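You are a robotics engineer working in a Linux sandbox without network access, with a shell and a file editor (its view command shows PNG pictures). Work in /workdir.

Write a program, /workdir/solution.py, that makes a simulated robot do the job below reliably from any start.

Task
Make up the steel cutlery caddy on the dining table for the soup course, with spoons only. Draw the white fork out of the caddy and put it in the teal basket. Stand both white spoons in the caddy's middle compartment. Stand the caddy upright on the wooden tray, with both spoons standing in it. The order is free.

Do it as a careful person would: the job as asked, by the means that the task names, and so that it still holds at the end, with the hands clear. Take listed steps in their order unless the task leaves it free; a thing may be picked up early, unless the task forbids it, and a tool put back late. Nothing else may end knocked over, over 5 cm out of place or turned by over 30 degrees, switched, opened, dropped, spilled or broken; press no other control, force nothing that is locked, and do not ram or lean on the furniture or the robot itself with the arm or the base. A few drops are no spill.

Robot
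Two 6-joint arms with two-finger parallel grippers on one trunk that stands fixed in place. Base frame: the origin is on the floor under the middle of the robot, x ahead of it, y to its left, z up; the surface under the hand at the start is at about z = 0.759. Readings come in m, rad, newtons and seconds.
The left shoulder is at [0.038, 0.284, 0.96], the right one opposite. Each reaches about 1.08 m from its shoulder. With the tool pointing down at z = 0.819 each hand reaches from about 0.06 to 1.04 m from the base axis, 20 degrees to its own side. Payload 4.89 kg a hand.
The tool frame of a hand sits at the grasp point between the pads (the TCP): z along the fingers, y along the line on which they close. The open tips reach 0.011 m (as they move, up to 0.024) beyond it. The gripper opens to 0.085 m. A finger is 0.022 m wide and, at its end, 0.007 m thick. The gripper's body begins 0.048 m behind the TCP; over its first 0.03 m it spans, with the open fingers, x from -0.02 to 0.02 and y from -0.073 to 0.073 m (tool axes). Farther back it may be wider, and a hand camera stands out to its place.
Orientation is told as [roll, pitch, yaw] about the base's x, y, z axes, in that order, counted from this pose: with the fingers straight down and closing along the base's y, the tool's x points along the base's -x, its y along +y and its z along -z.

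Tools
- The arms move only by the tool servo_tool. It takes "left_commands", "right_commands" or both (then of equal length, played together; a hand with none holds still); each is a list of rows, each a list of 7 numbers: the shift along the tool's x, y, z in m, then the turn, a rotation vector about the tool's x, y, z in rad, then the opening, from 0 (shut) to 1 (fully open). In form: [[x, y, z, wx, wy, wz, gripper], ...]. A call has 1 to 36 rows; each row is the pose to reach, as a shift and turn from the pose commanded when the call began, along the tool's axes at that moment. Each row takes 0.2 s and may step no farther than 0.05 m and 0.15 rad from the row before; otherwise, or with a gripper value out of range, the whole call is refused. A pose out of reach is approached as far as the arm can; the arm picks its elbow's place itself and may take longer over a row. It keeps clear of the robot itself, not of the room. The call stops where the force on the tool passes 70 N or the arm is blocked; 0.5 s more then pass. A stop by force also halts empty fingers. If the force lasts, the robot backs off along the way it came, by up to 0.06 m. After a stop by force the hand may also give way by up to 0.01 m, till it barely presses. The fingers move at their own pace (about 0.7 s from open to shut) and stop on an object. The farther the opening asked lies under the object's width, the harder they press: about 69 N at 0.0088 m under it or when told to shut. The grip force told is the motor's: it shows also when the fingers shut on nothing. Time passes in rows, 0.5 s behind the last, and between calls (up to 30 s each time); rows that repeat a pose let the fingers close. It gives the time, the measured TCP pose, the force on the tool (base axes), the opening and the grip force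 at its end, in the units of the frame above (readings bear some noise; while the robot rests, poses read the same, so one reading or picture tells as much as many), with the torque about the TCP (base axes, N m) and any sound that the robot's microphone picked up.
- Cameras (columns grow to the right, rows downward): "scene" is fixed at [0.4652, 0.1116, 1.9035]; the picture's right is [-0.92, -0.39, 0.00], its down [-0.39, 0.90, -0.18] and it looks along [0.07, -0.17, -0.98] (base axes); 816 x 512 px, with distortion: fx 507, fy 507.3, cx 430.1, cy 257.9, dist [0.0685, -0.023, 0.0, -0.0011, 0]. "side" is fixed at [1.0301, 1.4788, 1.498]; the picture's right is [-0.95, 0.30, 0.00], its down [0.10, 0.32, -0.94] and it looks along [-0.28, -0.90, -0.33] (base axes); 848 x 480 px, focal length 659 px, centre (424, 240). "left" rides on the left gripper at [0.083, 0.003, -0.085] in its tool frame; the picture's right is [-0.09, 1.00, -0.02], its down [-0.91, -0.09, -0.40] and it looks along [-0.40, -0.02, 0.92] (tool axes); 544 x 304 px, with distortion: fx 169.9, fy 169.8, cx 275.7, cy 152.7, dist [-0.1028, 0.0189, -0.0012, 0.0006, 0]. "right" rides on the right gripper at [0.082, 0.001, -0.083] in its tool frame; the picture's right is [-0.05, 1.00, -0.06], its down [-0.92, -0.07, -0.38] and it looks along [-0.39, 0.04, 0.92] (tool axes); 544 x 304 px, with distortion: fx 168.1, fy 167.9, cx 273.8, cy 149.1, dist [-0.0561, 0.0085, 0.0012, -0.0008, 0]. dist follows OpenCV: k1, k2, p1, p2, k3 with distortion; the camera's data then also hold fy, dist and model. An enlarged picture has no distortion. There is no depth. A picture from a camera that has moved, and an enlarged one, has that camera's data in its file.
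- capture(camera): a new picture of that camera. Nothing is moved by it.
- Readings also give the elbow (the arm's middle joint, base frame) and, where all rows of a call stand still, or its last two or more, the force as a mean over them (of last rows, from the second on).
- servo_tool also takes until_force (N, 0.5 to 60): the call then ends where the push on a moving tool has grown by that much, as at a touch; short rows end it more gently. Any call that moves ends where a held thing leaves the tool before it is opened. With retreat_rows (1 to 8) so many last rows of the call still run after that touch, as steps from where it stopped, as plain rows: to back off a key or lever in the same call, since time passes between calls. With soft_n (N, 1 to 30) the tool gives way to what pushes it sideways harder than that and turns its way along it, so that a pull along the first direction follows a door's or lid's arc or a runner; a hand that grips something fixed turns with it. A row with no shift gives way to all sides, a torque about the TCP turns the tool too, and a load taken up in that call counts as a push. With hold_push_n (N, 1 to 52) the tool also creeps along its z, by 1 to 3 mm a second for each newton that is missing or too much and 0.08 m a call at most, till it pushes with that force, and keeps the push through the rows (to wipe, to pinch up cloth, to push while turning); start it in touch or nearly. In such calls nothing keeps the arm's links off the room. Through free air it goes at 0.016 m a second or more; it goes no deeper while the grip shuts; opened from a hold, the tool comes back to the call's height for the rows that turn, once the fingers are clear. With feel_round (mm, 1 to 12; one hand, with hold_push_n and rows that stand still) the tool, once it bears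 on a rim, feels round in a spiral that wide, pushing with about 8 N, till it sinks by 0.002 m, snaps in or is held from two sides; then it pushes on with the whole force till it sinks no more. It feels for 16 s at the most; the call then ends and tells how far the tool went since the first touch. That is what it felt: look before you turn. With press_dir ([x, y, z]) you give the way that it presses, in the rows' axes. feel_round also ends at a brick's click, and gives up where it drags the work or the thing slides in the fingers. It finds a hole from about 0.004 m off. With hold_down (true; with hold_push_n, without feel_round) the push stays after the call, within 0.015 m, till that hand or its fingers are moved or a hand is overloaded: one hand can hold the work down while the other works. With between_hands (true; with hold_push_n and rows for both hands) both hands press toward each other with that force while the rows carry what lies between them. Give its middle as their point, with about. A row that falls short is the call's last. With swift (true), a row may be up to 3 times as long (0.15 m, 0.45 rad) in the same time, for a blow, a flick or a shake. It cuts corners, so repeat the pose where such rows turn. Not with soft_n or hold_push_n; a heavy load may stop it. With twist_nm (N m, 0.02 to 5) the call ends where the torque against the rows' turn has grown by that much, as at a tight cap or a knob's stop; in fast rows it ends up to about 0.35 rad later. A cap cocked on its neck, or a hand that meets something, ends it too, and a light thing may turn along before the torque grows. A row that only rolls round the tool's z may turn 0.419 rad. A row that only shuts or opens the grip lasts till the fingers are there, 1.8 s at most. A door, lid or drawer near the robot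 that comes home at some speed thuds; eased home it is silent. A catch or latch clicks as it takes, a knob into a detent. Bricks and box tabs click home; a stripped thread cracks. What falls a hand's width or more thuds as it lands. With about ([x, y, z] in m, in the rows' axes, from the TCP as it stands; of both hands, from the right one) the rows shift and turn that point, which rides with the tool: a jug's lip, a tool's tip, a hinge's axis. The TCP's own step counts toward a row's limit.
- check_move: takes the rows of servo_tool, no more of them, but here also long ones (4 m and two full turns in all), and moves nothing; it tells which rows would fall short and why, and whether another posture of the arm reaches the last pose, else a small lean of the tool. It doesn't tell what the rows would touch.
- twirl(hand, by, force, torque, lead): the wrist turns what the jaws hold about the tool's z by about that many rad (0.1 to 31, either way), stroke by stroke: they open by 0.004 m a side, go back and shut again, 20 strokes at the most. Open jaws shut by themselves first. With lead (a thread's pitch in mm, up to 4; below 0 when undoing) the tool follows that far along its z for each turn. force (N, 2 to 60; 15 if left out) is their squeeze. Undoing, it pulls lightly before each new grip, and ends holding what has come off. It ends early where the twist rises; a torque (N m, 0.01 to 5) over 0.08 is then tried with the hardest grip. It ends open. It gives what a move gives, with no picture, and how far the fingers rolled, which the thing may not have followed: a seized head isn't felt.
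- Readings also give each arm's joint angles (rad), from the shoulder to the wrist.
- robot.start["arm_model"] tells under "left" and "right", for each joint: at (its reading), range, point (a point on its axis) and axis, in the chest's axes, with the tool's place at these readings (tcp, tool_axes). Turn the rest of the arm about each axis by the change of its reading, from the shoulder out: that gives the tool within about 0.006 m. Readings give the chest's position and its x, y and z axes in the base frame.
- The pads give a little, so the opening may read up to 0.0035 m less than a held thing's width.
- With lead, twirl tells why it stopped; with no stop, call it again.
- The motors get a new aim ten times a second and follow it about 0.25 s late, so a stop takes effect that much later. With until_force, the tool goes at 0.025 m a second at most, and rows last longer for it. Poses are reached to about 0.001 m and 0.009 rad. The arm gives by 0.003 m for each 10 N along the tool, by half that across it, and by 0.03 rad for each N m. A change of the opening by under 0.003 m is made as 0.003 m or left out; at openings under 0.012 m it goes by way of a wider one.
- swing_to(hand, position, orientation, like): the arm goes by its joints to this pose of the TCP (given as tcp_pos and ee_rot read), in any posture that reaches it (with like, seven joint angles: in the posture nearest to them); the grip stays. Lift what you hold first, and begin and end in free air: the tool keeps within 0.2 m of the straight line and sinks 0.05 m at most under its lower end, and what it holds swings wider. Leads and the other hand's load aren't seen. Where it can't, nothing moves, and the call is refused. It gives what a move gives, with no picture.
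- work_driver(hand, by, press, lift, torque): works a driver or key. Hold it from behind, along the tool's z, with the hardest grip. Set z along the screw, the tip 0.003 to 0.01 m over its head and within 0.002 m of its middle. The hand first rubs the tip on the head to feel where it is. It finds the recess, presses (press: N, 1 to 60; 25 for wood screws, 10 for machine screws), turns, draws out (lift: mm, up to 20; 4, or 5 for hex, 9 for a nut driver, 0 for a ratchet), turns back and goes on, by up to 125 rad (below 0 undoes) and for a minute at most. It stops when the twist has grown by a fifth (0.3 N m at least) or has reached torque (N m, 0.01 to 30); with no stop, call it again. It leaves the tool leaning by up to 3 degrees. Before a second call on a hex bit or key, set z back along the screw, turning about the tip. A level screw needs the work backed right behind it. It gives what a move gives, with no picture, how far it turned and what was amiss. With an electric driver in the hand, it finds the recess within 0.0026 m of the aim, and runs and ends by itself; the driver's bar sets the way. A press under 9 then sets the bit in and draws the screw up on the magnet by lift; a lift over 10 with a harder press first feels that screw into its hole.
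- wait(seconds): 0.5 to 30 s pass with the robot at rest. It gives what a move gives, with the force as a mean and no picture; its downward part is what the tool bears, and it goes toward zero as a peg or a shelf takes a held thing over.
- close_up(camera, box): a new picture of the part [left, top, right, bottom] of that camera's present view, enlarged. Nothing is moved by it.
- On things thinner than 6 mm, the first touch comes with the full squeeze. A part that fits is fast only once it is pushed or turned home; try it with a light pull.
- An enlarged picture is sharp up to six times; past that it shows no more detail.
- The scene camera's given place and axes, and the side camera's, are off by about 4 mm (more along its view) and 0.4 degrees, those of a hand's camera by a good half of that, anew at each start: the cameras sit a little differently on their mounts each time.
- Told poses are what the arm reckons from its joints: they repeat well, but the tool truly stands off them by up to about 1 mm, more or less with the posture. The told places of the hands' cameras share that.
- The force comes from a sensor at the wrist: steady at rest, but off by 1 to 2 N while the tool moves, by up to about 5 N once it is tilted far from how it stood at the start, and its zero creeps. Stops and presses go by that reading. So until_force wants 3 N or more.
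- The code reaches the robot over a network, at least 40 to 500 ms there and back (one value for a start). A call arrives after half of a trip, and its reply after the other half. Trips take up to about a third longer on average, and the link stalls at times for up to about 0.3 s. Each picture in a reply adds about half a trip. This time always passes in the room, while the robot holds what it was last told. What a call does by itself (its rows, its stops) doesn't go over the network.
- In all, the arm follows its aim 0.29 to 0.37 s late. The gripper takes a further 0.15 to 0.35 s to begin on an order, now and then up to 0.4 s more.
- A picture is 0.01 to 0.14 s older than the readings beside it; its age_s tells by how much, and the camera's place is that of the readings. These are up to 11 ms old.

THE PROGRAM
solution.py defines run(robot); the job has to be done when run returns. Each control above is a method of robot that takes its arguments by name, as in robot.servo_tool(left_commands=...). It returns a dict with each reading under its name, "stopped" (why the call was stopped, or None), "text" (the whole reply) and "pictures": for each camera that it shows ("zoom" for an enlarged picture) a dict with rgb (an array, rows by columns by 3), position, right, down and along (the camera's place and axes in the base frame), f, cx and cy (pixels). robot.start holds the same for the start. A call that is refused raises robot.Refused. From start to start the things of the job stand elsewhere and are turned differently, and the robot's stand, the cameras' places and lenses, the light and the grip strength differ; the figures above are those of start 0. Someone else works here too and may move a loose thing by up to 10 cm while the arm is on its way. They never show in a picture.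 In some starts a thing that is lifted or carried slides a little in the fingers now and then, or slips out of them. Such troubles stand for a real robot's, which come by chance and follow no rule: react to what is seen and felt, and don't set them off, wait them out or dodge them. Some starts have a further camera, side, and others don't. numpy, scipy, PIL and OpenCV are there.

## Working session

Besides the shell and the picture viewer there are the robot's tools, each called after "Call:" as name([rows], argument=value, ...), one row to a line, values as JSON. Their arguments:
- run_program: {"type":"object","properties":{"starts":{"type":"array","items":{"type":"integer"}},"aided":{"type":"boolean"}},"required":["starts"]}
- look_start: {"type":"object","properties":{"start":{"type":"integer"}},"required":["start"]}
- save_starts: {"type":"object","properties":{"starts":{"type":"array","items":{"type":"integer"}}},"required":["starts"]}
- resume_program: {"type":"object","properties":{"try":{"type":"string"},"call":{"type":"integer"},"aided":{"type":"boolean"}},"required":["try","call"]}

Start 0 reads:
clock: 0.0
left_tcp_pos: [0.5195, 0.2108, 1.1348]
left_ee_rot: [0.0, -0.002, -0.002]
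left_wrist_force: [0.0, 0.0, 0.0]
left_torque: [0.0, 0.0, 0.0]
left_width: 0.0851
left_grasp_force: 0.2
left_joint angles: [0.159, -0.014, 0.0, 1.606, 1.593, 1.571, 0.157]
left_elbow: [0.053, 0.414, 1.3849]
right_tcp_pos: [0.502, -0.2481, 1.1697]
right_ee_rot: [0.0, 0.002, -0.002]
right_wrist_force: [0.0, 0.0, 0.0]
right_torque: [0.0, 0.0, 0.0]
right_width: 0.0851
right_grasp_force: 0.1
right_joint angles: [0.086, -0.084, 0.0, 1.581, 1.496, 1.571, 0.086]
right_elbow: [0.024, -0.416, 1.3841]
chest position: [-0.0, -0.0001, 0.9602]
chest axes: [[1.0, -0.0003, 0.0], [0.0003, 1.0, 0.0], [0.0, 0.0, 1.0]]
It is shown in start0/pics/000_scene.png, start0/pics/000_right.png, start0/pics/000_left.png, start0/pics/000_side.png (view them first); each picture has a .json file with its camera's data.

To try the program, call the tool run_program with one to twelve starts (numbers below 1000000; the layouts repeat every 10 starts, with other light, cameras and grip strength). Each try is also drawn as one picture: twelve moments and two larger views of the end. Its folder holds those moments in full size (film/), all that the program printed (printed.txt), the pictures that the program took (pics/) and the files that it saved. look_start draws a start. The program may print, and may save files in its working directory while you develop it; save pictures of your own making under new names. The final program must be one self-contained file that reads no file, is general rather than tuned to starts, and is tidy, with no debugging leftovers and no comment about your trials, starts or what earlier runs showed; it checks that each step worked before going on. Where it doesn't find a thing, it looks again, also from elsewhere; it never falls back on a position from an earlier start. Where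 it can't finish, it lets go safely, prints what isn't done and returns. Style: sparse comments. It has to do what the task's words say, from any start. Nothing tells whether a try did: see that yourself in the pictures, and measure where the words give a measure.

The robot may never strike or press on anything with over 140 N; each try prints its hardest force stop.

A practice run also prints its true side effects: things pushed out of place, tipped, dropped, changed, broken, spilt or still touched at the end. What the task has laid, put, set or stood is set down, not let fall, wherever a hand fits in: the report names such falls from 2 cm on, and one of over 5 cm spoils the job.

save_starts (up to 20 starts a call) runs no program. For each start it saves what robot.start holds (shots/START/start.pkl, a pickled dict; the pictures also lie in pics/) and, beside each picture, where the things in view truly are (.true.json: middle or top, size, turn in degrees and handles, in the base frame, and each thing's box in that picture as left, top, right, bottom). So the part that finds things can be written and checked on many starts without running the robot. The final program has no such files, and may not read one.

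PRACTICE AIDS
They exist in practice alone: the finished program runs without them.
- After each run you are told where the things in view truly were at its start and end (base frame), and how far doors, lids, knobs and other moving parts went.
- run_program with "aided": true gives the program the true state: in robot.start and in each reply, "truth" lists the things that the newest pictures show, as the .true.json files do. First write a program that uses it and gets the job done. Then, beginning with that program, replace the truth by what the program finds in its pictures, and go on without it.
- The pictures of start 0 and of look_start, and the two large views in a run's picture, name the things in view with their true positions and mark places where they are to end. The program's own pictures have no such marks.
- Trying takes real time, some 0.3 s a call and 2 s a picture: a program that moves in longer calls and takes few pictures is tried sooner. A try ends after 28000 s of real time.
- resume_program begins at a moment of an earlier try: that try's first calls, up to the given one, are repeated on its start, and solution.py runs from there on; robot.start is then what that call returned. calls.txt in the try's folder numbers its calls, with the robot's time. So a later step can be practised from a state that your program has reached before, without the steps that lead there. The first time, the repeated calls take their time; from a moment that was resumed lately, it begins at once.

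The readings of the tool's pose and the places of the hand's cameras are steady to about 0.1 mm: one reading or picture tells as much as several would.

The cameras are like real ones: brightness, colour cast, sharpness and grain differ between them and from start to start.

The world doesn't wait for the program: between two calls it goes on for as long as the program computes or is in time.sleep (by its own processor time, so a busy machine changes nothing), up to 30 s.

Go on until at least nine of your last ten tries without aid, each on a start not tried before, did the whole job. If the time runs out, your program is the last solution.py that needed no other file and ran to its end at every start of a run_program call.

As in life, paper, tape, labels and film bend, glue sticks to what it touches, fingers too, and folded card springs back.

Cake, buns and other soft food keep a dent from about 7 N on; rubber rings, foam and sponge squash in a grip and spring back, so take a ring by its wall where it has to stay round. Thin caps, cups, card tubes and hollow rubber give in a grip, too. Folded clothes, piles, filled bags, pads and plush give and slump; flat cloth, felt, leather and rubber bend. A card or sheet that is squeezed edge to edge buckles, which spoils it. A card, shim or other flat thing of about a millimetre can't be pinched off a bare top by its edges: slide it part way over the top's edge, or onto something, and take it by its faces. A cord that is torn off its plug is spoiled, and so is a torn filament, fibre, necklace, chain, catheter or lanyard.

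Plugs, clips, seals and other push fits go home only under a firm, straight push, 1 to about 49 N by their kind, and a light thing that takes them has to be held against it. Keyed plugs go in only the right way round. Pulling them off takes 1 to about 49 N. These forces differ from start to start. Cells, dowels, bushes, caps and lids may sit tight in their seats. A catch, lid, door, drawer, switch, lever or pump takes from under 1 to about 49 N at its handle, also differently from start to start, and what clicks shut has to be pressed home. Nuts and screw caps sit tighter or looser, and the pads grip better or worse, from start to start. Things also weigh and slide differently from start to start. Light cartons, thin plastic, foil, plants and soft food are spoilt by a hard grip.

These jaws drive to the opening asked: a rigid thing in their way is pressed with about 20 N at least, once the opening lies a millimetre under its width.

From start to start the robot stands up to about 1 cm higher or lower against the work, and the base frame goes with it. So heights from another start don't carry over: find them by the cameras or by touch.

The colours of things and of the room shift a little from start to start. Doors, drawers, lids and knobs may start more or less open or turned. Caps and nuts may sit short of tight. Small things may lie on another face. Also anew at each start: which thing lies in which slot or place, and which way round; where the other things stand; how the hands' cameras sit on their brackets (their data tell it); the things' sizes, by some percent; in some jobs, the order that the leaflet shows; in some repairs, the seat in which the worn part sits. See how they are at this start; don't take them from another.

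```bash
cd /workdir; ls -laR . | head -50; cat start0/pics/*.json; nproc; free -g; python3 -V; pip list 2>/dev/null
```

```text
.:
total 16
drwxr-xr-x  4 agent agent 4096 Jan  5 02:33 .
drwxr-xr-x 22 root  root  4096 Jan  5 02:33 ..
drwxr-xr-x  2 agent agent 4096 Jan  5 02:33 pics
drwxr-xr-x  3 agent agent 4096 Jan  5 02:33 start0

./pics:
total 8
drwxr-xr-x 2 agent agent 4096 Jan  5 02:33 .
drwxr-xr-x 4 agent agent 4096 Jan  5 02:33 ..

./start0:
total 12
drwxr-xr-x 3 agent agent 4096 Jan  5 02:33 .
drwxr-xr-x 4 agent agent 4096 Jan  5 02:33 ..
drwxr-xr-x 2 agent agent 4096 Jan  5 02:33 pics

./start0/pics:
total 1424
drwxr-xr-x 2 agent agent   4096 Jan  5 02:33 .
drwxr-xr-x 3 agent agent   4096 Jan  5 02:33 ..
-rw-r--r-- 1 agent agent    278 Jan  1  1970 000_left.json
-rw-r--r-- 1 agent agent 220373 Jan  1  1970 000_left.png
-rw-r--r-- 1 agent agent    276 Jan  1  1970 000_right.json
-rw-r--r-- 1 agent agent 224989 Jan  1  1970 000_right.png
-rw-r--r-- 1 agent agent    273 Jan  1  1970 000_scene.json
-rw-r--r-- 1 agent agent 503555 Jan  1  1970 000_scene.png
-rw-r--r-- 1 agent agent    196 Jan  1  1970 000_side.json
-rw-r--r-- 1 agent agent 481299 Jan  1  1970 000_side.png
{"position": [0.4347, 0.2144, 1.2174], "right": [0.0939, 0.9954, 0.0201], "down": [0.9132, -0.0941, 0.3966], "along": [0.3967, -0.0189, -0.9177], "f": 169.9, "cx": 275.7, "cy": 152.7, "fy": 169.8, "dist": [-0.1028, 0.0189, -0.0012, 0.0006, 0], "model": "radial", "age_s": 0.088}{"position": [0.4206, -0.2465, 1.2523], "right": [0.051, 0.997, 0.0579], "down": [0.9221, -0.0693, 0.3807], "along": [0.3836, 0.0339, -0.9229], "f": 168.1, "cx": 273.8, "cy": 149.1, "fy": 167.9, "dist": [-0.0561, 0.0085, 0.0012, -0.0008, 0], "model": "radial", "age_s": 0.088}{"position": [0.4652, 0.1116, 1.9035], "right": [-0.9197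, -0.3926, 0.0], "down": [-0.386, 0.9041, -0.1831], "along": [0.0719, -0.1684, -0.9831], "f": 507.0, "cx": 430.1, "cy": 257.9, "fy": 507.3, "dist": [0.0685, -0.023, 0.0, -0.0011, 0], "model": "radial", "age_s": 0.111}{"position": [1.0301, 1.4788, 1.498], "right": [-0.954, 0.2999, 0.0], "down": [0.1004, 0.3193, -0.9423], "along": [-0.2826, -0.8989, -0.3347], "f": 659.4, "cx": 424.0, "cy": 240.0, "age_s": 0.094}2
               total        used        free      shared  buff/cache   available
Mem:               3           0           3           0           0           3
Swap:              0           0           0
Python 3.13.15
```

View /workdir/start0/pics/000_scene.png

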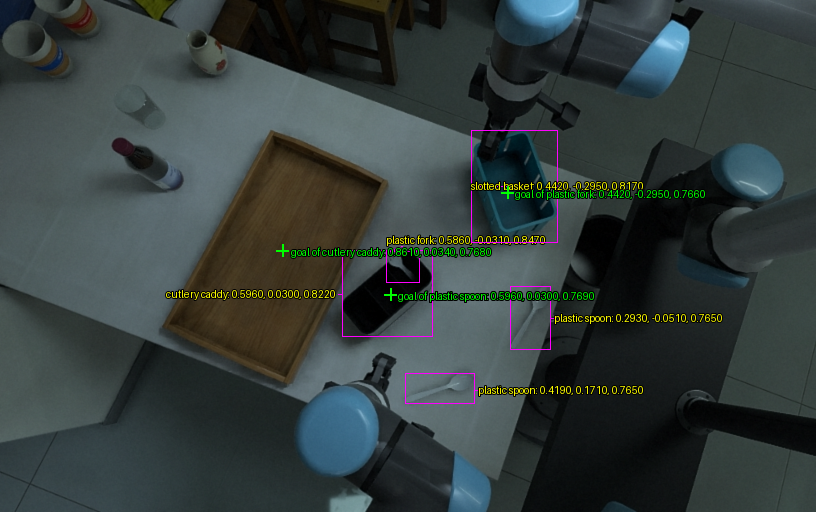

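View /workdir/start0/pics/000_right.png

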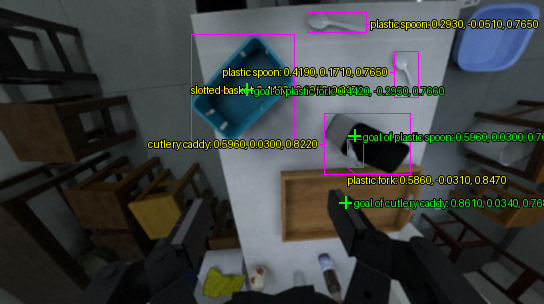

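View /workdir/start0/pics/000_left.png

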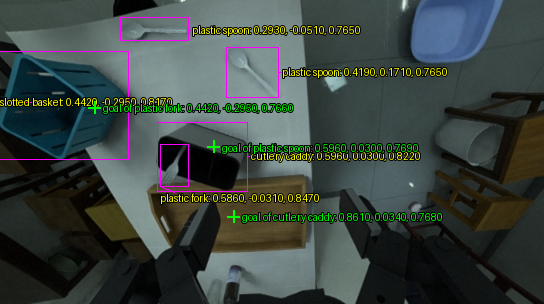

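View /workdir/start0/pics/000_side.png

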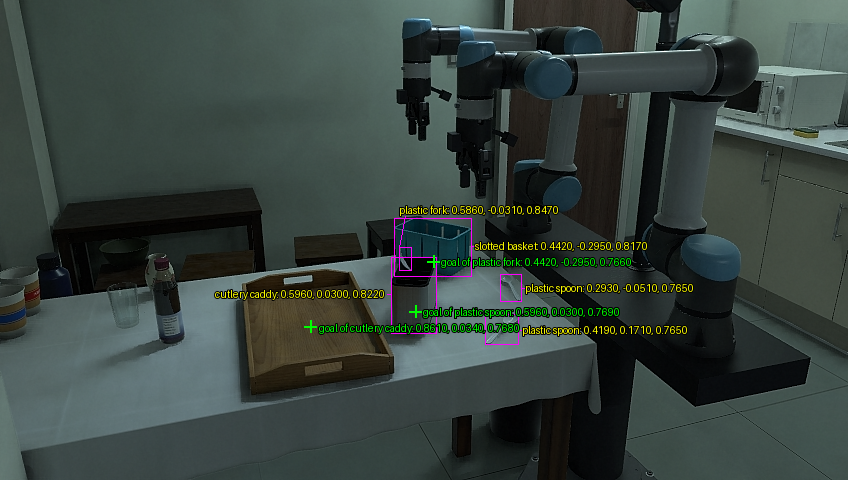

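Call:
save_starts(starts=[0,1,2,3,4,5,6,7,8,9,10,11,12,13,14,15,16,17,18,19])

```text
shots/0: start.pkl, pics/000_scene.true.json, pics/000_right.true.json, pics/000_left.true.json, pics/000_side.true.json
shots/1: start.pkl, pics/000_scene.true.json, pics/000_right.true.json, pics/000_left.true.json, pics/000_side.true.json
shots/2: start.pkl, pics/000_scene.true.json, pics/000_right.true.json, pics/000_left.true.json, pics/000_side.true.json
shots/3: start.pkl, pics/000_scene.true.json, pics/000_right.true.json, pics/000_left.true.json, pics/000_side.true.json
shots/4: start.pkl, pics/000_scene.true.json, pics/000_right.true.json, pics/000_left.true.json, pics/000_side.true.json
shots/5: start.pkl, pics/000_scene.true.json, pics/000_right.true.json, pics/000_left.true.json, pics/000_side.true.json
shots/6: start.pkl, pics/000_scene.true.json, pics/000_right.true.json, pics/000_left.true.json, pics/000_side.true.json
shots/7: start.pkl, pics/000_scene.true.json, pics/000_right.true.json, pics/000_left.true.json, pics/000_side.true.json
shots/8: start.pkl, pics/000_scene.true.json, pics/000_right.true.json, pics/000_left.true.json, pics/000_side.true.json
shots/9: start.pkl, pics/000_scene.true.json, pics/000_right.true.json, pics/000_left.true.json, pics/000_side.true.json
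shots/10: start.pkl, pics/000_scene.true.json, pics/000_right.true.json, pics/000_left.true.json, pics/000_side.true.json
shots/11: start.pkl, pics/000_scene.true.json, pics/000_right.true.json, pics/000_left.true.json, pics/000_side.true.json
shots/12: start.pkl, pics/000_scene.true.json, pics/000_right.true.json, pics/000_left.true.json, pics/000_side.true.json
shots/13: start.pkl, pics/000_scene.true.json, pics/000_right.true.json, pics/000_left.true.json, pics/000_side.true.json
shots/14: start.pkl, pics/000_scene.true.json, pics/000_right.true.json, pics/000_left.true.json, pics/000_side.true.json
shots/15: start.pkl, pics/000_scene.true.json, pics/000_right.true.json, pics/000_left.true.json, pics/000_side.true.json
shots/16: start.pkl, pics/000_scene.true.json, pics/000_right.true.json, pics/000_left.true.json, pics/000_side.true.json
shots/17: start.pkl, pics/000_scene.true.json, pics/000_right.true.json, pics/000_left.true.json, pics/000_side.true.json
shots/18: start.pkl, pics/000_scene.true.json, pics/000_right.true.json, pics/000_left.true.json, pics/000_side.true.json
shots/19: start.pkl, pics/000_scene.true.json, pics/000_right.true.json, pics/000_left.true.json, pics/000_side.true.json
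```

```bash
cd /workdir; ls shots/0 shots/0/pics; cat shots/0/pics/000_scene.true.json; echo; python3 -c "
import pickle,numpy as np, cv2, scipy, PIL
print(cv2.__version__, scipy.__version__, np.__version__)
s=pickle.load(open('shots/0/start.pkl','rb'))
for k,v in s.items():
    if k=='pictures':
        for c,p in v.items(): print(c,{a:(b if a!='rgb' else (b.shape,b.dtype)) for a,b in p.items()})
    else: print(k,v)
"; python3 -c "import matplotlib" ; python3 -c "import sklearn"; python3 -c "import torch"; python3 -c "import numba"; which gcc
```

```text
shots/0:
pics
start.pkl

shots/0/pics:
000_left.json
000_left.png
000_left.true.json
000_right.json
000_right.png
000_right.true.json
000_scene.json
000_scene.png
000_scene.true.json
000_side.json
000_side.png
000_side.true.json
{"time_s": 0.0, "things": [{"name": "plastic fork", "centre": [0.586, -0.031, 0.847], "size": [0.164, 0.025, 0.012], "yaw": -11.0, "tilt": 67, "foot_top_z": [0.768, 0.925], "box": [386, 251, 419, 282]}, {"name": "slotted basket", "centre": [0.442, -0.295, 0.817], "size": [0.208, 0.128, 0.115], "yaw": 130.0, "tilt": 0, "foot_top_z": [0.759, 0.874], "box": [471, 130, 557, 242]}, {"name": "plastic spoon", "centre": [0.293, -0.051, 0.765], "size": [0.157, 0.034, 0.012], "yaw": -99.0, "tilt": 0, "foot_top_z": [0.759, 0.772], "box": [510, 286, 550, 349]}, {"name": "middle caddy compartment", "top": [0.596, 0.03, 0.769], "size": [0.054, 0.08], "yaw": -116.0}, {"name": "plastic spoon", "centre": [0.419, 0.171, 0.765], "size": [0.157, 0.034, 0.012], "yaw": -139.0, "tilt": 0, "foot_top_z": [0.759, 0.772], "box": [405, 373, 474, 403]}, {"name": "cutlery caddy", "centre": [0.596, 0.03, 0.822], "size": [0.184, 0.09, 0.125], "yaw": -116.0, "tilt": 0, "foot_top_z": [0.759, 0.884], "box": [342, 250, 432, 336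]}, {"name": "tray", "top": [0.861, 0.034, 0.768], "size": [0.46, 0.267], "yaw": 89.0}]}
4.12.0 1.16.1 2.3.5
stopped None
text clock: 0.0
left_tcp_pos: [0.5195, 0.2108, 1.1348]
left_ee_rot: [0.0, -0.002, -0.002]
left_wrist_force: [0.0, 0.0, 0.0]
left_torque: [0.0, 0.0, 0.0]
left_width: 0.0851
left_grasp_force: 0.2
left_joint angles: [0.159, -0.014, 0.0, 1.606, 1.593, 1.571, 0.157]
left_elbow: [0.053, 0.414, 1.3849]
right_tcp_pos: [0.502, -0.2481, 1.1697]
right_ee_rot: [0.0, 0.002, -0.002]
right_wrist_force: [0.0, 0.0, 0.0]
right_torque: [0.0, 0.0, 0.0]
right_width: 0.0851
right_grasp_force: 0.1
right_joint angles: [0.086, -0.084, 0.0, 1.581, 1.496, 1.571, 0.086]
right_elbow: [0.024, -0.416, 1.3841]
chest position: [-0.0, -0.0001, 0.9602]
chest axes: [[1.0, -0.0003, 0.0], [0.0003, 1.0, 0.0], [0.0, 0.0, 1.0]]
clock 0.0
left_tcp_pos [0.5195, 0.2108, 1.1348]
left_ee_rot [0.0, -0.002, -0.002]
left_wrist_force [0.0, 0.0, 0.0]
left_torque [0.0, 0.0, 0.0]
left_width 0.0851
left_grasp_force 0.2
left_joint angles [0.159, -0.014, 0.0, 1.606, 1.593, 1.571, 0.157]
left_elbow [0.053, 0.414, 1.3849]
right_tcp_pos [0.502, -0.2481, 1.1697]
right_ee_rot [0.0, 0.002, -0.002]
right_wrist_force [0.0, 0.0, 0.0]
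right_torque [0.0, 0.0, 0.0]
right_width 0.0851
right_grasp_force 0.1
right_joint angles [0.086, -0.084, 0.0, 1.581, 1.496, 1.571, 0.086]
right_elbow [0.024, -0.416, 1.3841]
chest position [-0.0, -0.0001, 0.9602]
chest axes [[1.0, -0.0003, 0.0], [0.0003, 1.0, 0.0], [0.0, 0.0, 1.0]]
scene {'position': array([0.4652, 0.1116, 1.9035]), 'right': array([-0.9197, -0.3926,  0.    ]), 'down': array([-0.386 ,  0.9041, -0.1831]), 'along': array([ 0.0719, -0.1684, -0.9831]), 'f': 507.0, 'cx': 430.1, 'cy': 257.9, 'fy': 507.3, 'dist': array([ 0.0685, -0.023 ,  0.    , -0.0011,  0.    ]), 'model': 'radial', 'age_s': 0.111, 'rgb': ((512, 816, 3), dtype('uint8'))}
right {'position': array([ 0.4206, -0.2465,  1.2523]), 'right': array([0.051 , 0.997 , 0.0579]), 'down': array([ 0.9221, -0.0693,  0.3807]), 'along': array([ 0.3836,  0.0339, -0.9229]), 'f': 168.1, 'cx': 273.8, 'cy': 149.1, 'fy': 167.9, 'dist': array([-0.0561,  0.0085,  0.0012, -0.0008,  0.    ]), 'model': 'radial', 'age_s': 0.088, 'rgb': ((304, 544, 3), dtype('uint8'))}
left {'position': array([0.4347, 0.2144, 1.2174]), 'right': array([0.0939, 0.9954, 0.0201]), 'down': array([ 0.9132, -0.0941,  0.3966]), 'along': array([ 0.3967, -0.0189, -0.9177]), 'f': 169.9, 'cx': 275.7, 'cy': 152.7, 'fy': 169.8, 'dist': array([-0.1028,  0.0189, -0.0012,  0.0006,  0.    ]), 'model': 'radial', 'age_s': 0.088, 'rgb': ((304, 544, 3), dtype('uint8'))}
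side {'position': array([1.0301, 1.4788, 1.498 ]), 'right': array([-0.954 ,  0.2999,  0.    ]), 'down': array([ 0.1004,  0.3193, -0.9423]), 'along': array([-0.2826, -0.8989, -0.3347]), 'f': 659.4, 'cx': 424.0, 'cy': 240.0, 'age_s': 0.094, 'rgb': ((480, 848, 3), dtype('uint8'))}
arm_model {'left': {'at': [0.1583, -0.01344, 0.0, 1.6057, 1.59366, 1.57115, 0.15725], 'range': [[-2.96706, 2.96706], [-1.65806, 1.95477], [0.0, 0.0], [0.03491, 2.86234], [-1.15192, 4.76475], [-2.96706, 2.96706], [-3.05433, 3.05433]], 'point': [[0.06, 0.42, 0.0], [0.0382, 0.2837, 0.0], [0.0382, 0.2837, 0.0], [0.0533, 0.414, 0.425], [0.4403, 0.3522, 0.4165], [0.4202, 0.2268, 0.4165], [0.5191, 0.211, 0.3167]], 'axis': [[0.0, 0.0, -1.0], [0.1577, 0.9875, 0.0], [0.0, 0.0, 0.0], [0.1577, 0.9875, 0.0], [-0.1577, -0.9875, 0.0], [0.9875, -0.1577, 0.0014], [-0.0015, -0.0001, 1.0]], 'slides': [False, False, False, False, False, False, False], 'tcp': [0.5193, 0.211, 0.1746], 'tool_axes': [[-1.0, 0.0011, -0.0015], [0.0011, 1.0, 0.0001], [0.0015, 0.0001, -1.0]]}, 'right': {'at': [0.085, -0.08308, 0.0, 1.58109, 1.49575, 1.57062, 0.08622], 'range': [[-2.96706, 2.96706], [-1.65806, 1.95477], [0.0, 0.0], [0.03491, 2.86234], [-1.15192, 4.76475], [-2.96706, 2.96706], [-3.05433, 3.05433]], 'point': [[0.06, -0.42, 0.0], [0.0483, -0.2825, 0.0], [0.0483, -0.2825, 0.0], [0.0243, -0.416, 0.4235], [0.4138, -0.3828, 0.452], [0.403, -0.2563, 0.452], [0.5025, -0.2478, 0.3518]], 'axis': [[0.0, 0.0, 1.0], [-0.085, 0.9964, 0.0], [0.0, 0.0, 0.0], [-0.085, 0.9964, 0.0], [0.085, -0.9964, 0.0], [-0.9964, -0.085, 0.0023], [-0.0023, -0.0001, -1.0]], 'slides': [False, False, False, False, False, False, False], 'tcp': [0.5021, -0.2478, 0.2098], 'tool_axes': [[-1.0, 0.0011, 0.0023], [0.0011, 1.0, -0.0001], [-0.0023, -0.0001, -1.0]]}}Traceback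 (most recent call last):
  File "<string>", line 1, in <module>
    import matplotlib
ModuleNotFoundError: No module named 'matplotlib'
Traceback (most recent call last):
  File "<string>", line 1, in <module>
    import sklearn
ModuleNotFoundError: No module named 'sklearn'
Traceback (most recent call last):
  File "<string>", line 1, in <module>
    import torch
ModuleNotFoundError: No module named 'torch'
Traceback (most recent call last):
  File "<string>", line 1, in <module>
    import numba
ModuleNotFoundError: No module named 'numba'
which: no gcc in (/usr/local/sbin:/usr/local/bin:/usr/sbin:/usr/bin:/sbin:/bin)
```

```bash
cd /workdir; mkdir -p v; python3 -c "
import cv2,numpy as np
for n,rng in enumerate([range(0,6),range(6,12)]):
    ims=[cv2.imread(f'shots/{i}/pics/000_scene.png') for i in rng]
    print([i.shape for i in ims])
    ims=[cv2.resize(i,(816,512)) for i in ims]
    cv2.imwrite(f'v/scene{n}.png',np.vstack([np.hstack(ims[i:i+2]) for i in (0,2,4)]))
"
```

```text
[(512, 816, 3), (512, 816, 3), (512, 816, 3), (512, 816, 3), (512, 816, 3), (512, 816, 3)]
[(512, 816, 3), (512, 816, 3), (512, 816, 3), (512, 816, 3), (512, 816, 3), (512, 816, 3)]
```

View /workdir/v/scene0.png

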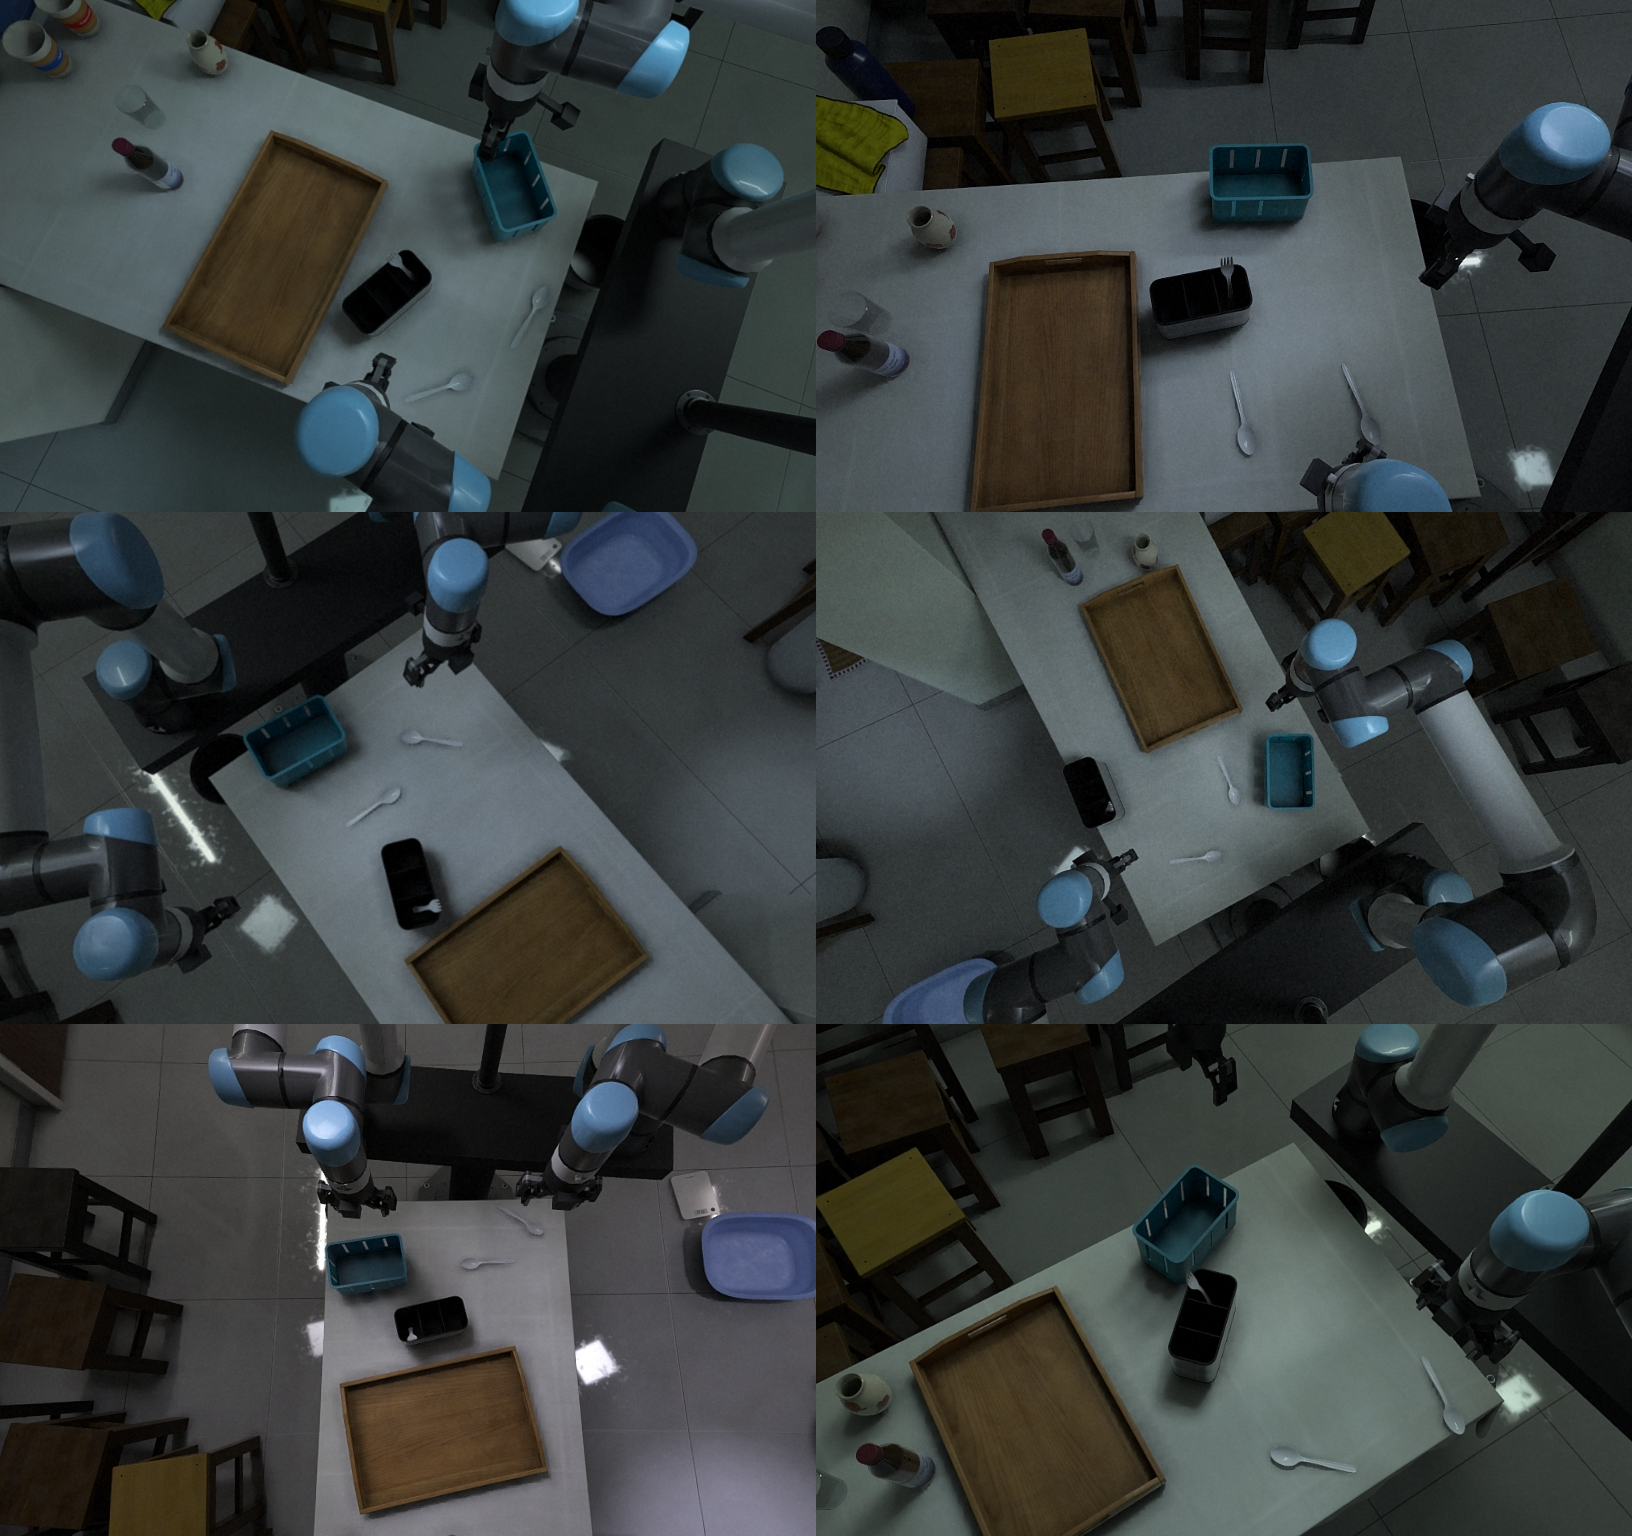

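View /workdir/v/scene1.png

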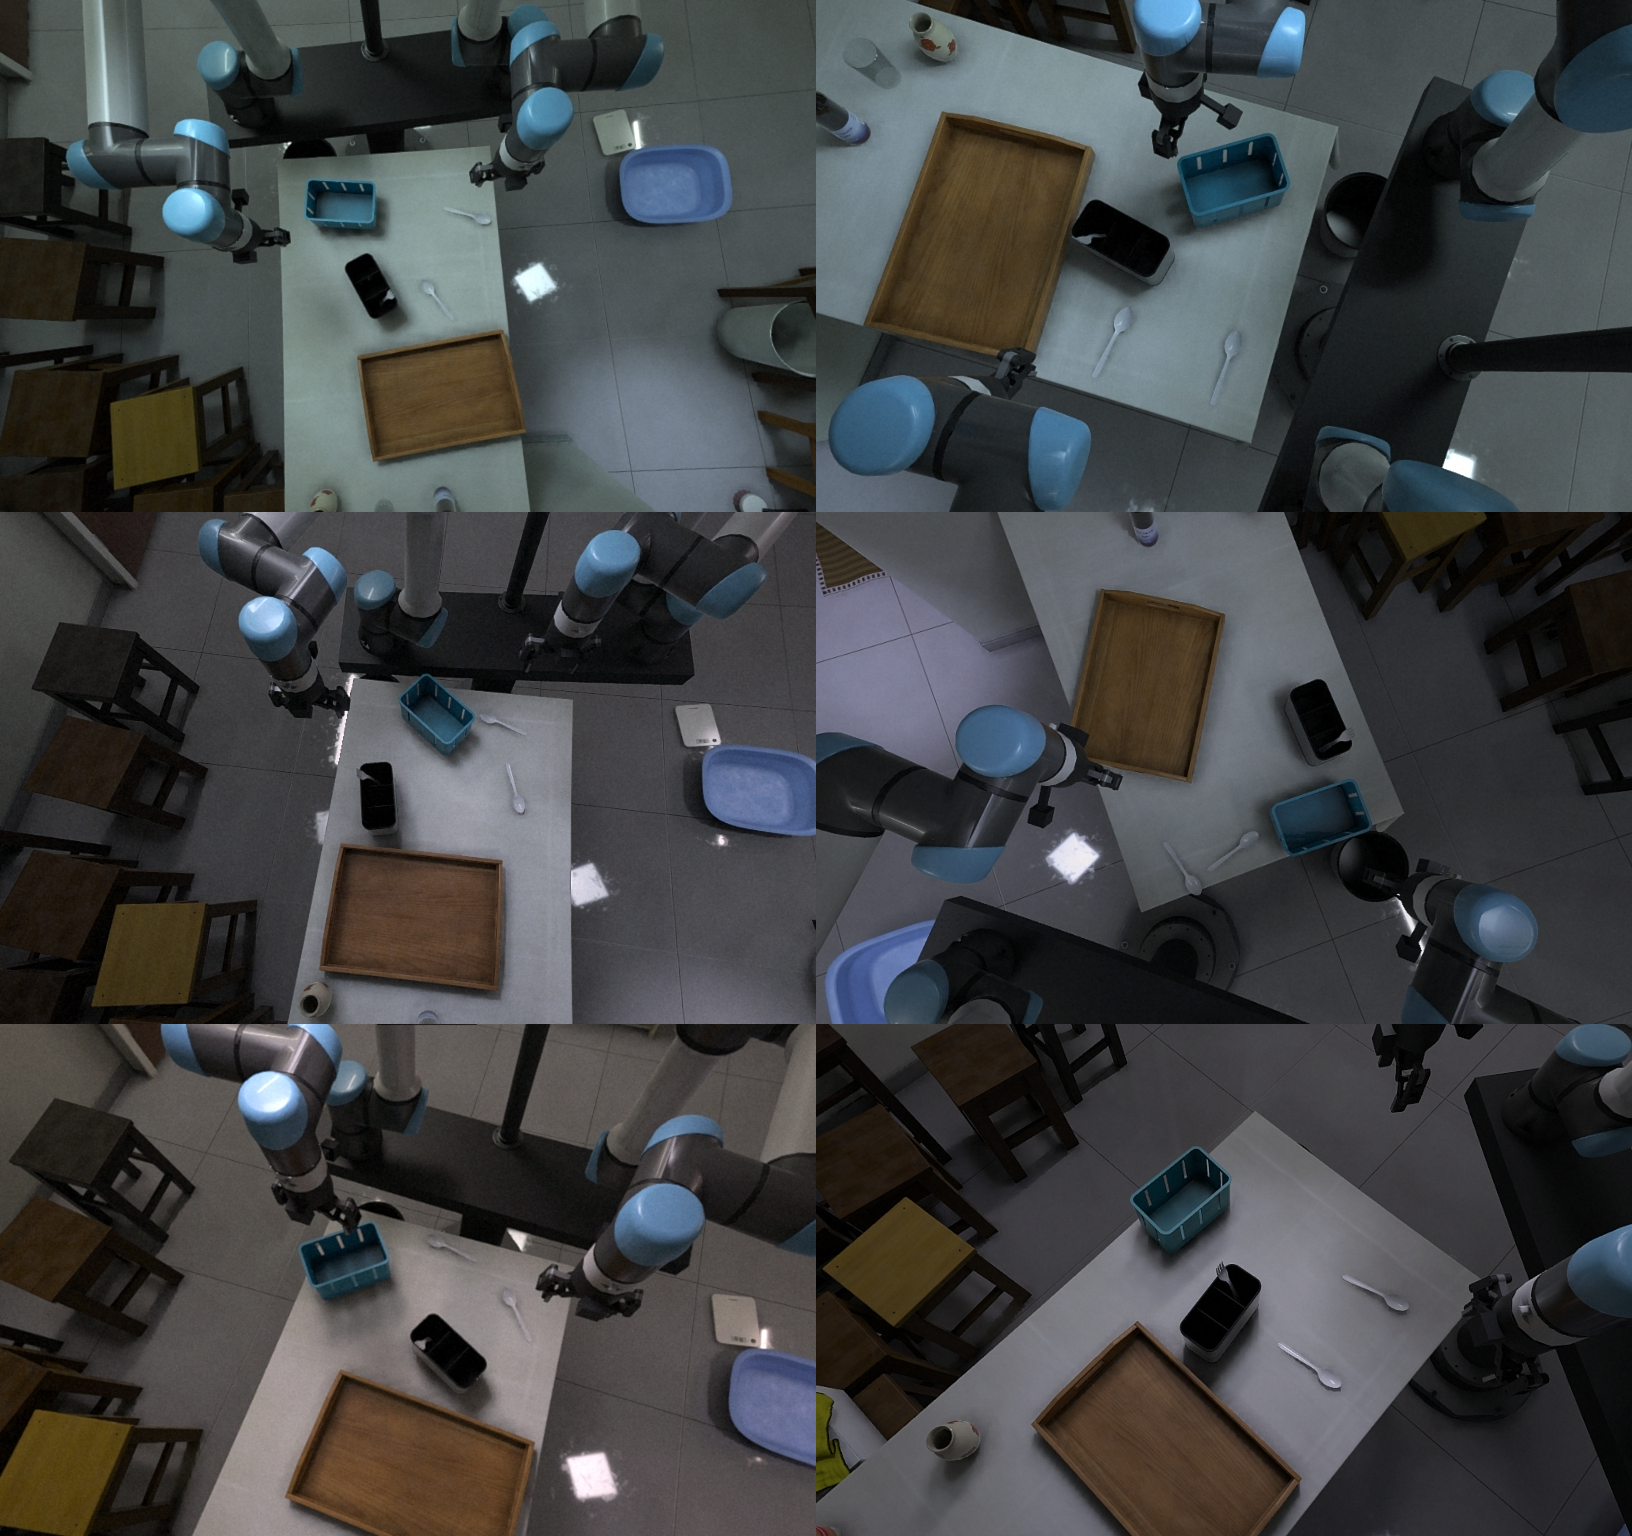

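```bash
cd /workdir; cat > truth.py <<'E'
import json,glob
def truth(i):
    out=[]
    for c in ('scene','side','left','right'):
        try: t=json.load(open(f'shots/{i}/pics/000_{c}.true.json'))['things']
        except FileNotFoundError: continue
        for x in t:
            x={k:v for k,v in x.items() if k!='box'}
            if x not in out: out.append(x)
    return sorted(out,key=lambda x:x['name'])
if __name__=='__main__':
    for i in range(20):
        print(i)
        for x in truth(i): print('   ',*x.values())
E
python3 truth.py
```

```text
0
    cutlery caddy [0.596, 0.03, 0.822] [0.184, 0.09, 0.125] -116.0 0 [0.759, 0.884]
    middle caddy compartment [0.596, 0.03, 0.769] [0.054, 0.08] -116.0
    plastic fork [0.586, -0.031, 0.847] [0.164, 0.025, 0.012] -11.0 67 [0.768, 0.925]
    plastic spoon [0.293, -0.051, 0.765] [0.157, 0.034, 0.012] -99.0 0 [0.759, 0.772]
    plastic spoon [0.419, 0.171, 0.765] [0.157, 0.034, 0.012] -139.0 0 [0.759, 0.772]
    slotted basket [0.442, -0.295, 0.817] [0.208, 0.128, 0.115] 130.0 0 [0.759, 0.874]
    tray [0.861, 0.034, 0.768] [0.46, 0.267] 89.0
1
    cutlery caddy [0.874, -0.023, 0.822] [0.184, 0.09, 0.125] -134.0 0 [0.76, 0.885]
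    middle caddy compartment [0.874, -0.023, 0.769] [0.054, 0.08] -134.0
    plastic fork [0.849, -0.08, 0.848] [0.164, 0.025, 0.012] -43.0 69 [0.769, 0.927]
    plastic spoon [0.522, -0.045, 0.765] [0.157, 0.034, 0.012] 142.0 0 [0.759, 0.772]
    plastic spoon [0.701, 0.097, 0.765] [0.157, 0.034, 0.012] 136.0 0 [0.759, 0.772]
    slotted basket [0.925, -0.308, 0.817] [0.208, 0.128, 0.115] -144.0 0 [0.76, 0.875]
    tray [1.022, 0.229, 0.769] [0.43, 0.26] -51.0
2
    cutlery caddy [0.748, -0.19, 0.825] [0.184, 0.09, 0.125] -21.0 0 [0.762, 0.887]
    middle caddy compartment [0.748, -0.19, 0.772] [0.054, 0.08] -21.0
    plastic fork [0.81, -0.191, 0.851] [0.164, 0.025, 0.012] 70.0 69 [0.772, 0.93]
    plastic spoon [0.551, -0.154, 0.768] [0.157, 0.034, 0.012] 89.0 0 [0.762, 0.775]
    plastic spoon [0.495, 0.062, 0.768] [0.157, 0.034, 0.012] -133.0 0 [0.762, 0.775]
    slotted basket [0.331, -0.214, 0.82] [0.208, 0.128, 0.115] 85.0 0 [0.762, 0.877]
    tray [1.022, -0.073, 0.771] [0.411, 0.261] -90.0
3
    cutlery caddy [0.736, 0.176, 0.818] [0.184, 0.09, 0.125] 170.0 0 [0.756, 0.881]
    middle caddy compartment [0.736, 0.176, 0.765] [0.054, 0.08] 170.0
    plastic fork [0.675, 0.169, 0.843] [0.164, 0.025, 0.012] -98.0 67 [0.765, 0.921]
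    plastic spoon [0.564, -0.161, 0.761] [0.157, 0.034, 0.012] 169.0 0 [0.755, 0.768]
    plastic spoon [0.423, 0.044, 0.761] [0.157, 0.034, 0.012] -115.0 0 [0.755, 0.768]
    slotted basket [0.488, -0.309, 0.813] [0.208, 0.128, 0.115] 147.0 0 [0.756, 0.871]
    tray [0.97, -0.19, 0.764] [0.439, 0.28] 171.0
4
    cutlery caddy [0.671, -0.106, 0.825] [0.184, 0.09, 0.125] -72.0 0 [0.763, 0.888]
    middle caddy compartment [0.671, -0.106, 0.772] [0.054, 0.08] -72.0
    plastic fork [0.709, -0.155, 0.851] [0.164, 0.025, 0.012] 18.0 69 [0.772, 0.93]
    plastic spoon [0.473, 0.044, 0.769] [0.157, 0.034, 0.012] -81.0 0 [0.762, 0.775]
    plastic spoon [0.333, 0.13, 0.769] [0.157, 0.034, 0.012] 60.0 0 [0.762, 0.775]
    slotted basket [0.528, -0.293, 0.82] [0.208, 0.128, 0.115] 104.0 0 [0.763, 0.878]
    tray [0.939, -0.056, 0.772] [0.452, 0.292] -73.0
5
    cutlery caddy [0.669, -0.225, 0.818] [0.184, 0.09, 0.125] -143.0 0 [0.755, 0.88]
    middle caddy compartment [0.669, -0.225, 0.765] [0.054, 0.08] -143.0
    plastic fork [0.635, -0.277, 0.844] [0.164, 0.025, 0.012] -53.0 69 [0.765, 0.923]
    plastic spoon [0.658, 0.089, 0.761] [0.157, 0.034, 0.012] -48.0 0 [0.755, 0.768]
    plastic spoon [0.382, 0.142, 0.761] [0.157, 0.034, 0.012] 69.0 0 [0.755, 0.768]
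    slotted basket [0.559, -0.426, 0.813] [0.208, 0.128, 0.115] 15.0 0 [0.755, 0.87]
    tray [1.02, -0.283, 0.764] [0.412, 0.274] 84.0
6
    cutlery caddy [0.692, -0.103, 0.83] [0.184, 0.09, 0.125] 22.0 0 [0.768, 0.893]
    middle caddy compartment [0.692, -0.103, 0.777] [0.054, 0.08] 22.0
    plastic fork [0.733, -0.066, 0.855] [0.164, 0.025, 0.012] 118.0 67 [0.777, 0.934]
    plastic spoon [0.756, 0.093, 0.773] [0.157, 0.034, 0.012] -149.0 0 [0.767, 0.78]
    plastic spoon [0.495, 0.227, 0.773] [0.157, 0.034, 0.012] 65.0 0 [0.767, 0.78]
    slotted basket [0.427, -0.164, 0.825] [0.208, 0.128, 0.115] 80.0 0 [0.768, 0.883]
    tray [1.029, 0.056, 0.777] [0.419, 0.265] -87.0
7
    cutlery caddy [0.616, 0.062, 0.827] [0.184, 0.09, 0.125] -5.0 0 [0.765, 0.89]
    middle caddy compartment [0.616, 0.062, 0.774] [0.054, 0.08] -5.0
    plastic fork [0.676, 0.077, 0.853] [0.164, 0.025, 0.012] 85.0 69 [0.774, 0.932]
    plastic spoon [0.567, 0.251, 0.77] [0.157, 0.034, 0.012] -92.0 0 [0.764, 0.777]
    plastic spoon [0.332, 0.205, 0.77] [0.157, 0.034, 0.012] -86.0 0 [0.764, 0.777]
    slotted basket [0.468, -0.148, 0.822] [0.208, 0.128, 0.115] 40.0 0 [0.765, 0.88]
    tray [0.898, 0.152, 0.774] [0.433, 0.291] 100.0
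8
    cutlery caddy [0.613, -0.38, 0.829] [0.184, 0.09, 0.125] -172.0 0 [0.766, 0.891]
    middle caddy compartment [0.613, -0.38, 0.776] [0.054, 0.08] -172.0
    plastic fork [0.559, -0.409, 0.855] [0.164, 0.025, 0.012] -81.0 69 [0.776, 0.934]
    plastic spoon [0.542, 0.011, 0.772] [0.157, 0.034, 0.012] 14.0 0 [0.766, 0.779]
    plastic spoon [0.339, -0.022, 0.772] [0.157, 0.034, 0.012] -112.0 0 [0.766, 0.779]
    slotted basket [0.346, -0.232, 0.824] [0.208, 0.128, 0.115] -132.0 0 [0.766, 0.881]
    tray [0.907, -0.264, 0.775] [0.42, 0.285] 87.0
9
    cutlery caddy [0.852, -0.134, 0.813] [0.184, 0.09, 0.125] -138.0 0 [0.751, 0.876]
    middle caddy compartment [0.852, -0.134, 0.76] [0.054, 0.08] -138.0
    plastic fork [0.823, -0.189, 0.839] [0.164, 0.025, 0.012] -47.0 69 [0.76, 0.918]
    plastic spoon [0.406, 0.061, 0.756] [0.157, 0.034, 0.012] -125.0 0 [0.75, 0.763]
    plastic spoon [0.488, -0.047, 0.756] [0.157, 0.034, 0.012] -34.0 0 [0.75, 0.763]
    slotted basket [0.637, -0.21, 0.808] [0.208, 0.128, 0.115] -51.0 0 [0.751, 0.866]
    tray [0.81, 0.302, 0.76] [0.41, 0.289] 8.0
10
    cutlery caddy [0.596, 0.03, 0.822] [0.184, 0.09, 0.125] -116.0 0 [0.759, 0.884]
    middle caddy compartment [0.596, 0.03, 0.769] [0.054, 0.08] -116.0
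    plastic fork [0.586, -0.031, 0.847] [0.164, 0.025, 0.012] -11.0 67 [0.768, 0.925]
    plastic spoon [0.293, -0.051, 0.765] [0.157, 0.034, 0.012] -99.0 0 [0.759, 0.772]
    plastic spoon [0.419, 0.171, 0.765] [0.157, 0.034, 0.012] -139.0 0 [0.759, 0.772]
    slotted basket [0.442, -0.295, 0.817] [0.208, 0.128, 0.115] 130.0 0 [0.759, 0.874]
    tray [0.861, 0.034, 0.768] [0.46, 0.267] 89.0
11
    cutlery caddy [0.874, -0.023, 0.822] [0.184, 0.09, 0.125] -134.0 0 [0.76, 0.885]
    middle caddy compartment [0.874, -0.023, 0.769] [0.054, 0.08] -134.0
    plastic fork [0.849, -0.08, 0.848] [0.164, 0.025, 0.012] -43.0 69 [0.769, 0.927]
    plastic spoon [0.522, -0.045, 0.765] [0.157, 0.034, 0.012] 142.0 0 [0.759, 0.772]
    plastic spoon [0.701, 0.096, 0.765] [0.157, 0.034, 0.012] 136.0 0 [0.759, 0.772]
    slotted basket [0.925, -0.308, 0.817] [0.208, 0.128, 0.115] -144.0 0 [0.76, 0.875]
    tray [1.022, 0.229, 0.769] [0.43, 0.26] -51.0
12
    cutlery caddy [0.748, -0.19, 0.825] [0.184, 0.09, 0.125] -21.0 0 [0.762, 0.887]
    middle caddy compartment [0.748, -0.19, 0.772] [0.054, 0.08] -21.0
    plastic fork [0.81, -0.191, 0.851] [0.164, 0.025, 0.012] 70.0 69 [0.772, 0.93]
    plastic spoon [0.551, -0.154, 0.768] [0.157, 0.034, 0.012] 89.0 0 [0.762, 0.775]
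    plastic spoon [0.495, 0.062, 0.768] [0.157, 0.034, 0.012] -133.0 0 [0.762, 0.775]
    slotted basket [0.331, -0.214, 0.82] [0.208, 0.128, 0.115] 85.0 0 [0.762, 0.877]
    tray [1.022, -0.073, 0.771] [0.411, 0.261] -90.0
13
    cutlery caddy [0.736, 0.177, 0.818] [0.184, 0.09, 0.125] 170.0 0 [0.756, 0.881]
    middle caddy compartment [0.736, 0.177, 0.765] [0.054, 0.08] 170.0
    plastic fork [0.675, 0.169, 0.843] [0.164, 0.025, 0.012] -98.0 67 [0.765, 0.921]
    plastic spoon [0.564, -0.16, 0.761] [0.157, 0.034, 0.012] 169.0 0 [0.755, 0.768]
    plastic spoon [0.423, 0.044, 0.761] [0.157, 0.034, 0.012] -115.0 0 [0.755, 0.768]
    slotted basket [0.488, -0.309, 0.813] [0.208, 0.128, 0.115] 148.0 0 [0.756, 0.871]
    tray [0.971, -0.19, 0.764] [0.439, 0.28] 171.0
14
    cutlery caddy [0.671, -0.106, 0.825] [0.184, 0.09, 0.125] -72.0 0 [0.763, 0.888]
    middle caddy compartment [0.671, -0.106, 0.772] [0.054, 0.08] -72.0
    plastic fork [0.709, -0.155, 0.851] [0.164, 0.025, 0.012] 18.0 69 [0.772, 0.93]
    plastic spoon [0.473, 0.044, 0.769] [0.157, 0.034, 0.012] -81.0 0 [0.762, 0.775]
    plastic spoon [0.333, 0.13, 0.769] [0.157, 0.034, 0.012] 60.0 0 [0.762, 0.775]
    slotted basket [0.528, -0.293, 0.82] [0.208, 0.128, 0.115] 104.0 0 [0.763, 0.878]
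    tray [0.939, -0.056, 0.772] [0.452, 0.292] -73.0
15
    cutlery caddy [0.669, -0.225, 0.818] [0.184, 0.09, 0.125] -143.0 0 [0.755, 0.88]
    middle caddy compartment [0.669, -0.225, 0.765] [0.054, 0.08] -143.0
    plastic fork [0.635, -0.277, 0.844] [0.164, 0.025, 0.012] -53.0 69 [0.765, 0.923]
    plastic spoon [0.658, 0.089, 0.761] [0.157, 0.034, 0.012] -48.0 0 [0.755, 0.768]
    plastic spoon [0.382, 0.142, 0.761] [0.157, 0.034, 0.012] 69.0 0 [0.755, 0.768]
    slotted basket [0.559, -0.426, 0.813] [0.208, 0.128, 0.115] 15.0 0 [0.755, 0.87]
    tray [1.02, -0.283, 0.764] [0.412, 0.274] 84.0
16
    cutlery caddy [0.692, -0.103, 0.83] [0.184, 0.09, 0.125] 22.0 0 [0.768, 0.893]
    middle caddy compartment [0.692, -0.103, 0.777] [0.054, 0.08] 22.0
    plastic fork [0.733, -0.066, 0.855] [0.164, 0.025, 0.012] 118.0 67 [0.777, 0.934]
    plastic spoon [0.756, 0.093, 0.773] [0.157, 0.034, 0.012] -149.0 0 [0.767, 0.78]
    plastic spoon [0.495, 0.227, 0.773] [0.157, 0.034, 0.012] 65.0 0 [0.767, 0.78]
    slotted basket [0.427, -0.164, 0.825] [0.208, 0.128, 0.115] 80.0 0 [0.768, 0.883]
    tray [1.029, 0.056, 0.777] [0.419, 0.265] -87.0
17
    cutlery caddy [0.616, 0.062, 0.827] [0.184, 0.09, 0.125] -5.0 0 [0.765, 0.89]
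    plastic fork [0.676, 0.077, 0.853] [0.164, 0.025, 0.012] 85.0 69 [0.774, 0.932]
    plastic spoon [0.567, 0.251, 0.77] [0.157, 0.034, 0.012] -92.0 0 [0.764, 0.777]
    plastic spoon [0.332, 0.205, 0.77] [0.157, 0.034, 0.012] -86.0 0 [0.764, 0.777]
    slotted basket [0.468, -0.148, 0.822] [0.208, 0.128, 0.115] 40.0 0 [0.765, 0.88]
    tray [0.898, 0.152, 0.774] [0.433, 0.291] 100.0
18
    cutlery caddy [0.613, -0.38, 0.829] [0.184, 0.09, 0.125] -172.0 0 [0.766, 0.891]
    middle caddy compartment [0.613, -0.38, 0.776] [0.054, 0.08] -172.0
    plastic fork [0.559, -0.409, 0.855] [0.164, 0.025, 0.012] -81.0 69 [0.776, 0.934]
    plastic spoon [0.542, 0.011, 0.772] [0.157, 0.034, 0.012] 14.0 0 [0.766, 0.779]
    plastic spoon [0.339, -0.022, 0.772] [0.157, 0.034, 0.012] -112.0 0 [0.766, 0.779]
    slotted basket [0.346, -0.232, 0.824] [0.208, 0.128, 0.115] -132.0 0 [0.766, 0.881]
    tray [0.907, -0.264, 0.775] [0.42, 0.285] 87.0
19
    cutlery caddy [0.852, -0.134, 0.813] [0.184, 0.09, 0.125] -138.0 0 [0.751, 0.876]
    middle caddy compartment [0.852, -0.134, 0.76] [0.054, 0.08] -138.0
    plastic fork [0.823, -0.189, 0.839] [0.164, 0.025, 0.012] -47.0 69 [0.76, 0.918]
    plastic spoon [0.406, 0.061, 0.756] [0.157, 0.034, 0.012] -125.0 0 [0.75, 0.763]
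    plastic spoon [0.488, -0.047, 0.756] [0.157, 0.034, 0.012] -34.0 0 [0.75, 0.763]
    slotted basket [0.637, -0.21, 0.808] [0.208, 0.128, 0.115] -51.0 0 [0.751, 0.866]
    tray [0.81, 0.302, 0.76] [0.41, 0.289] 8.0
```

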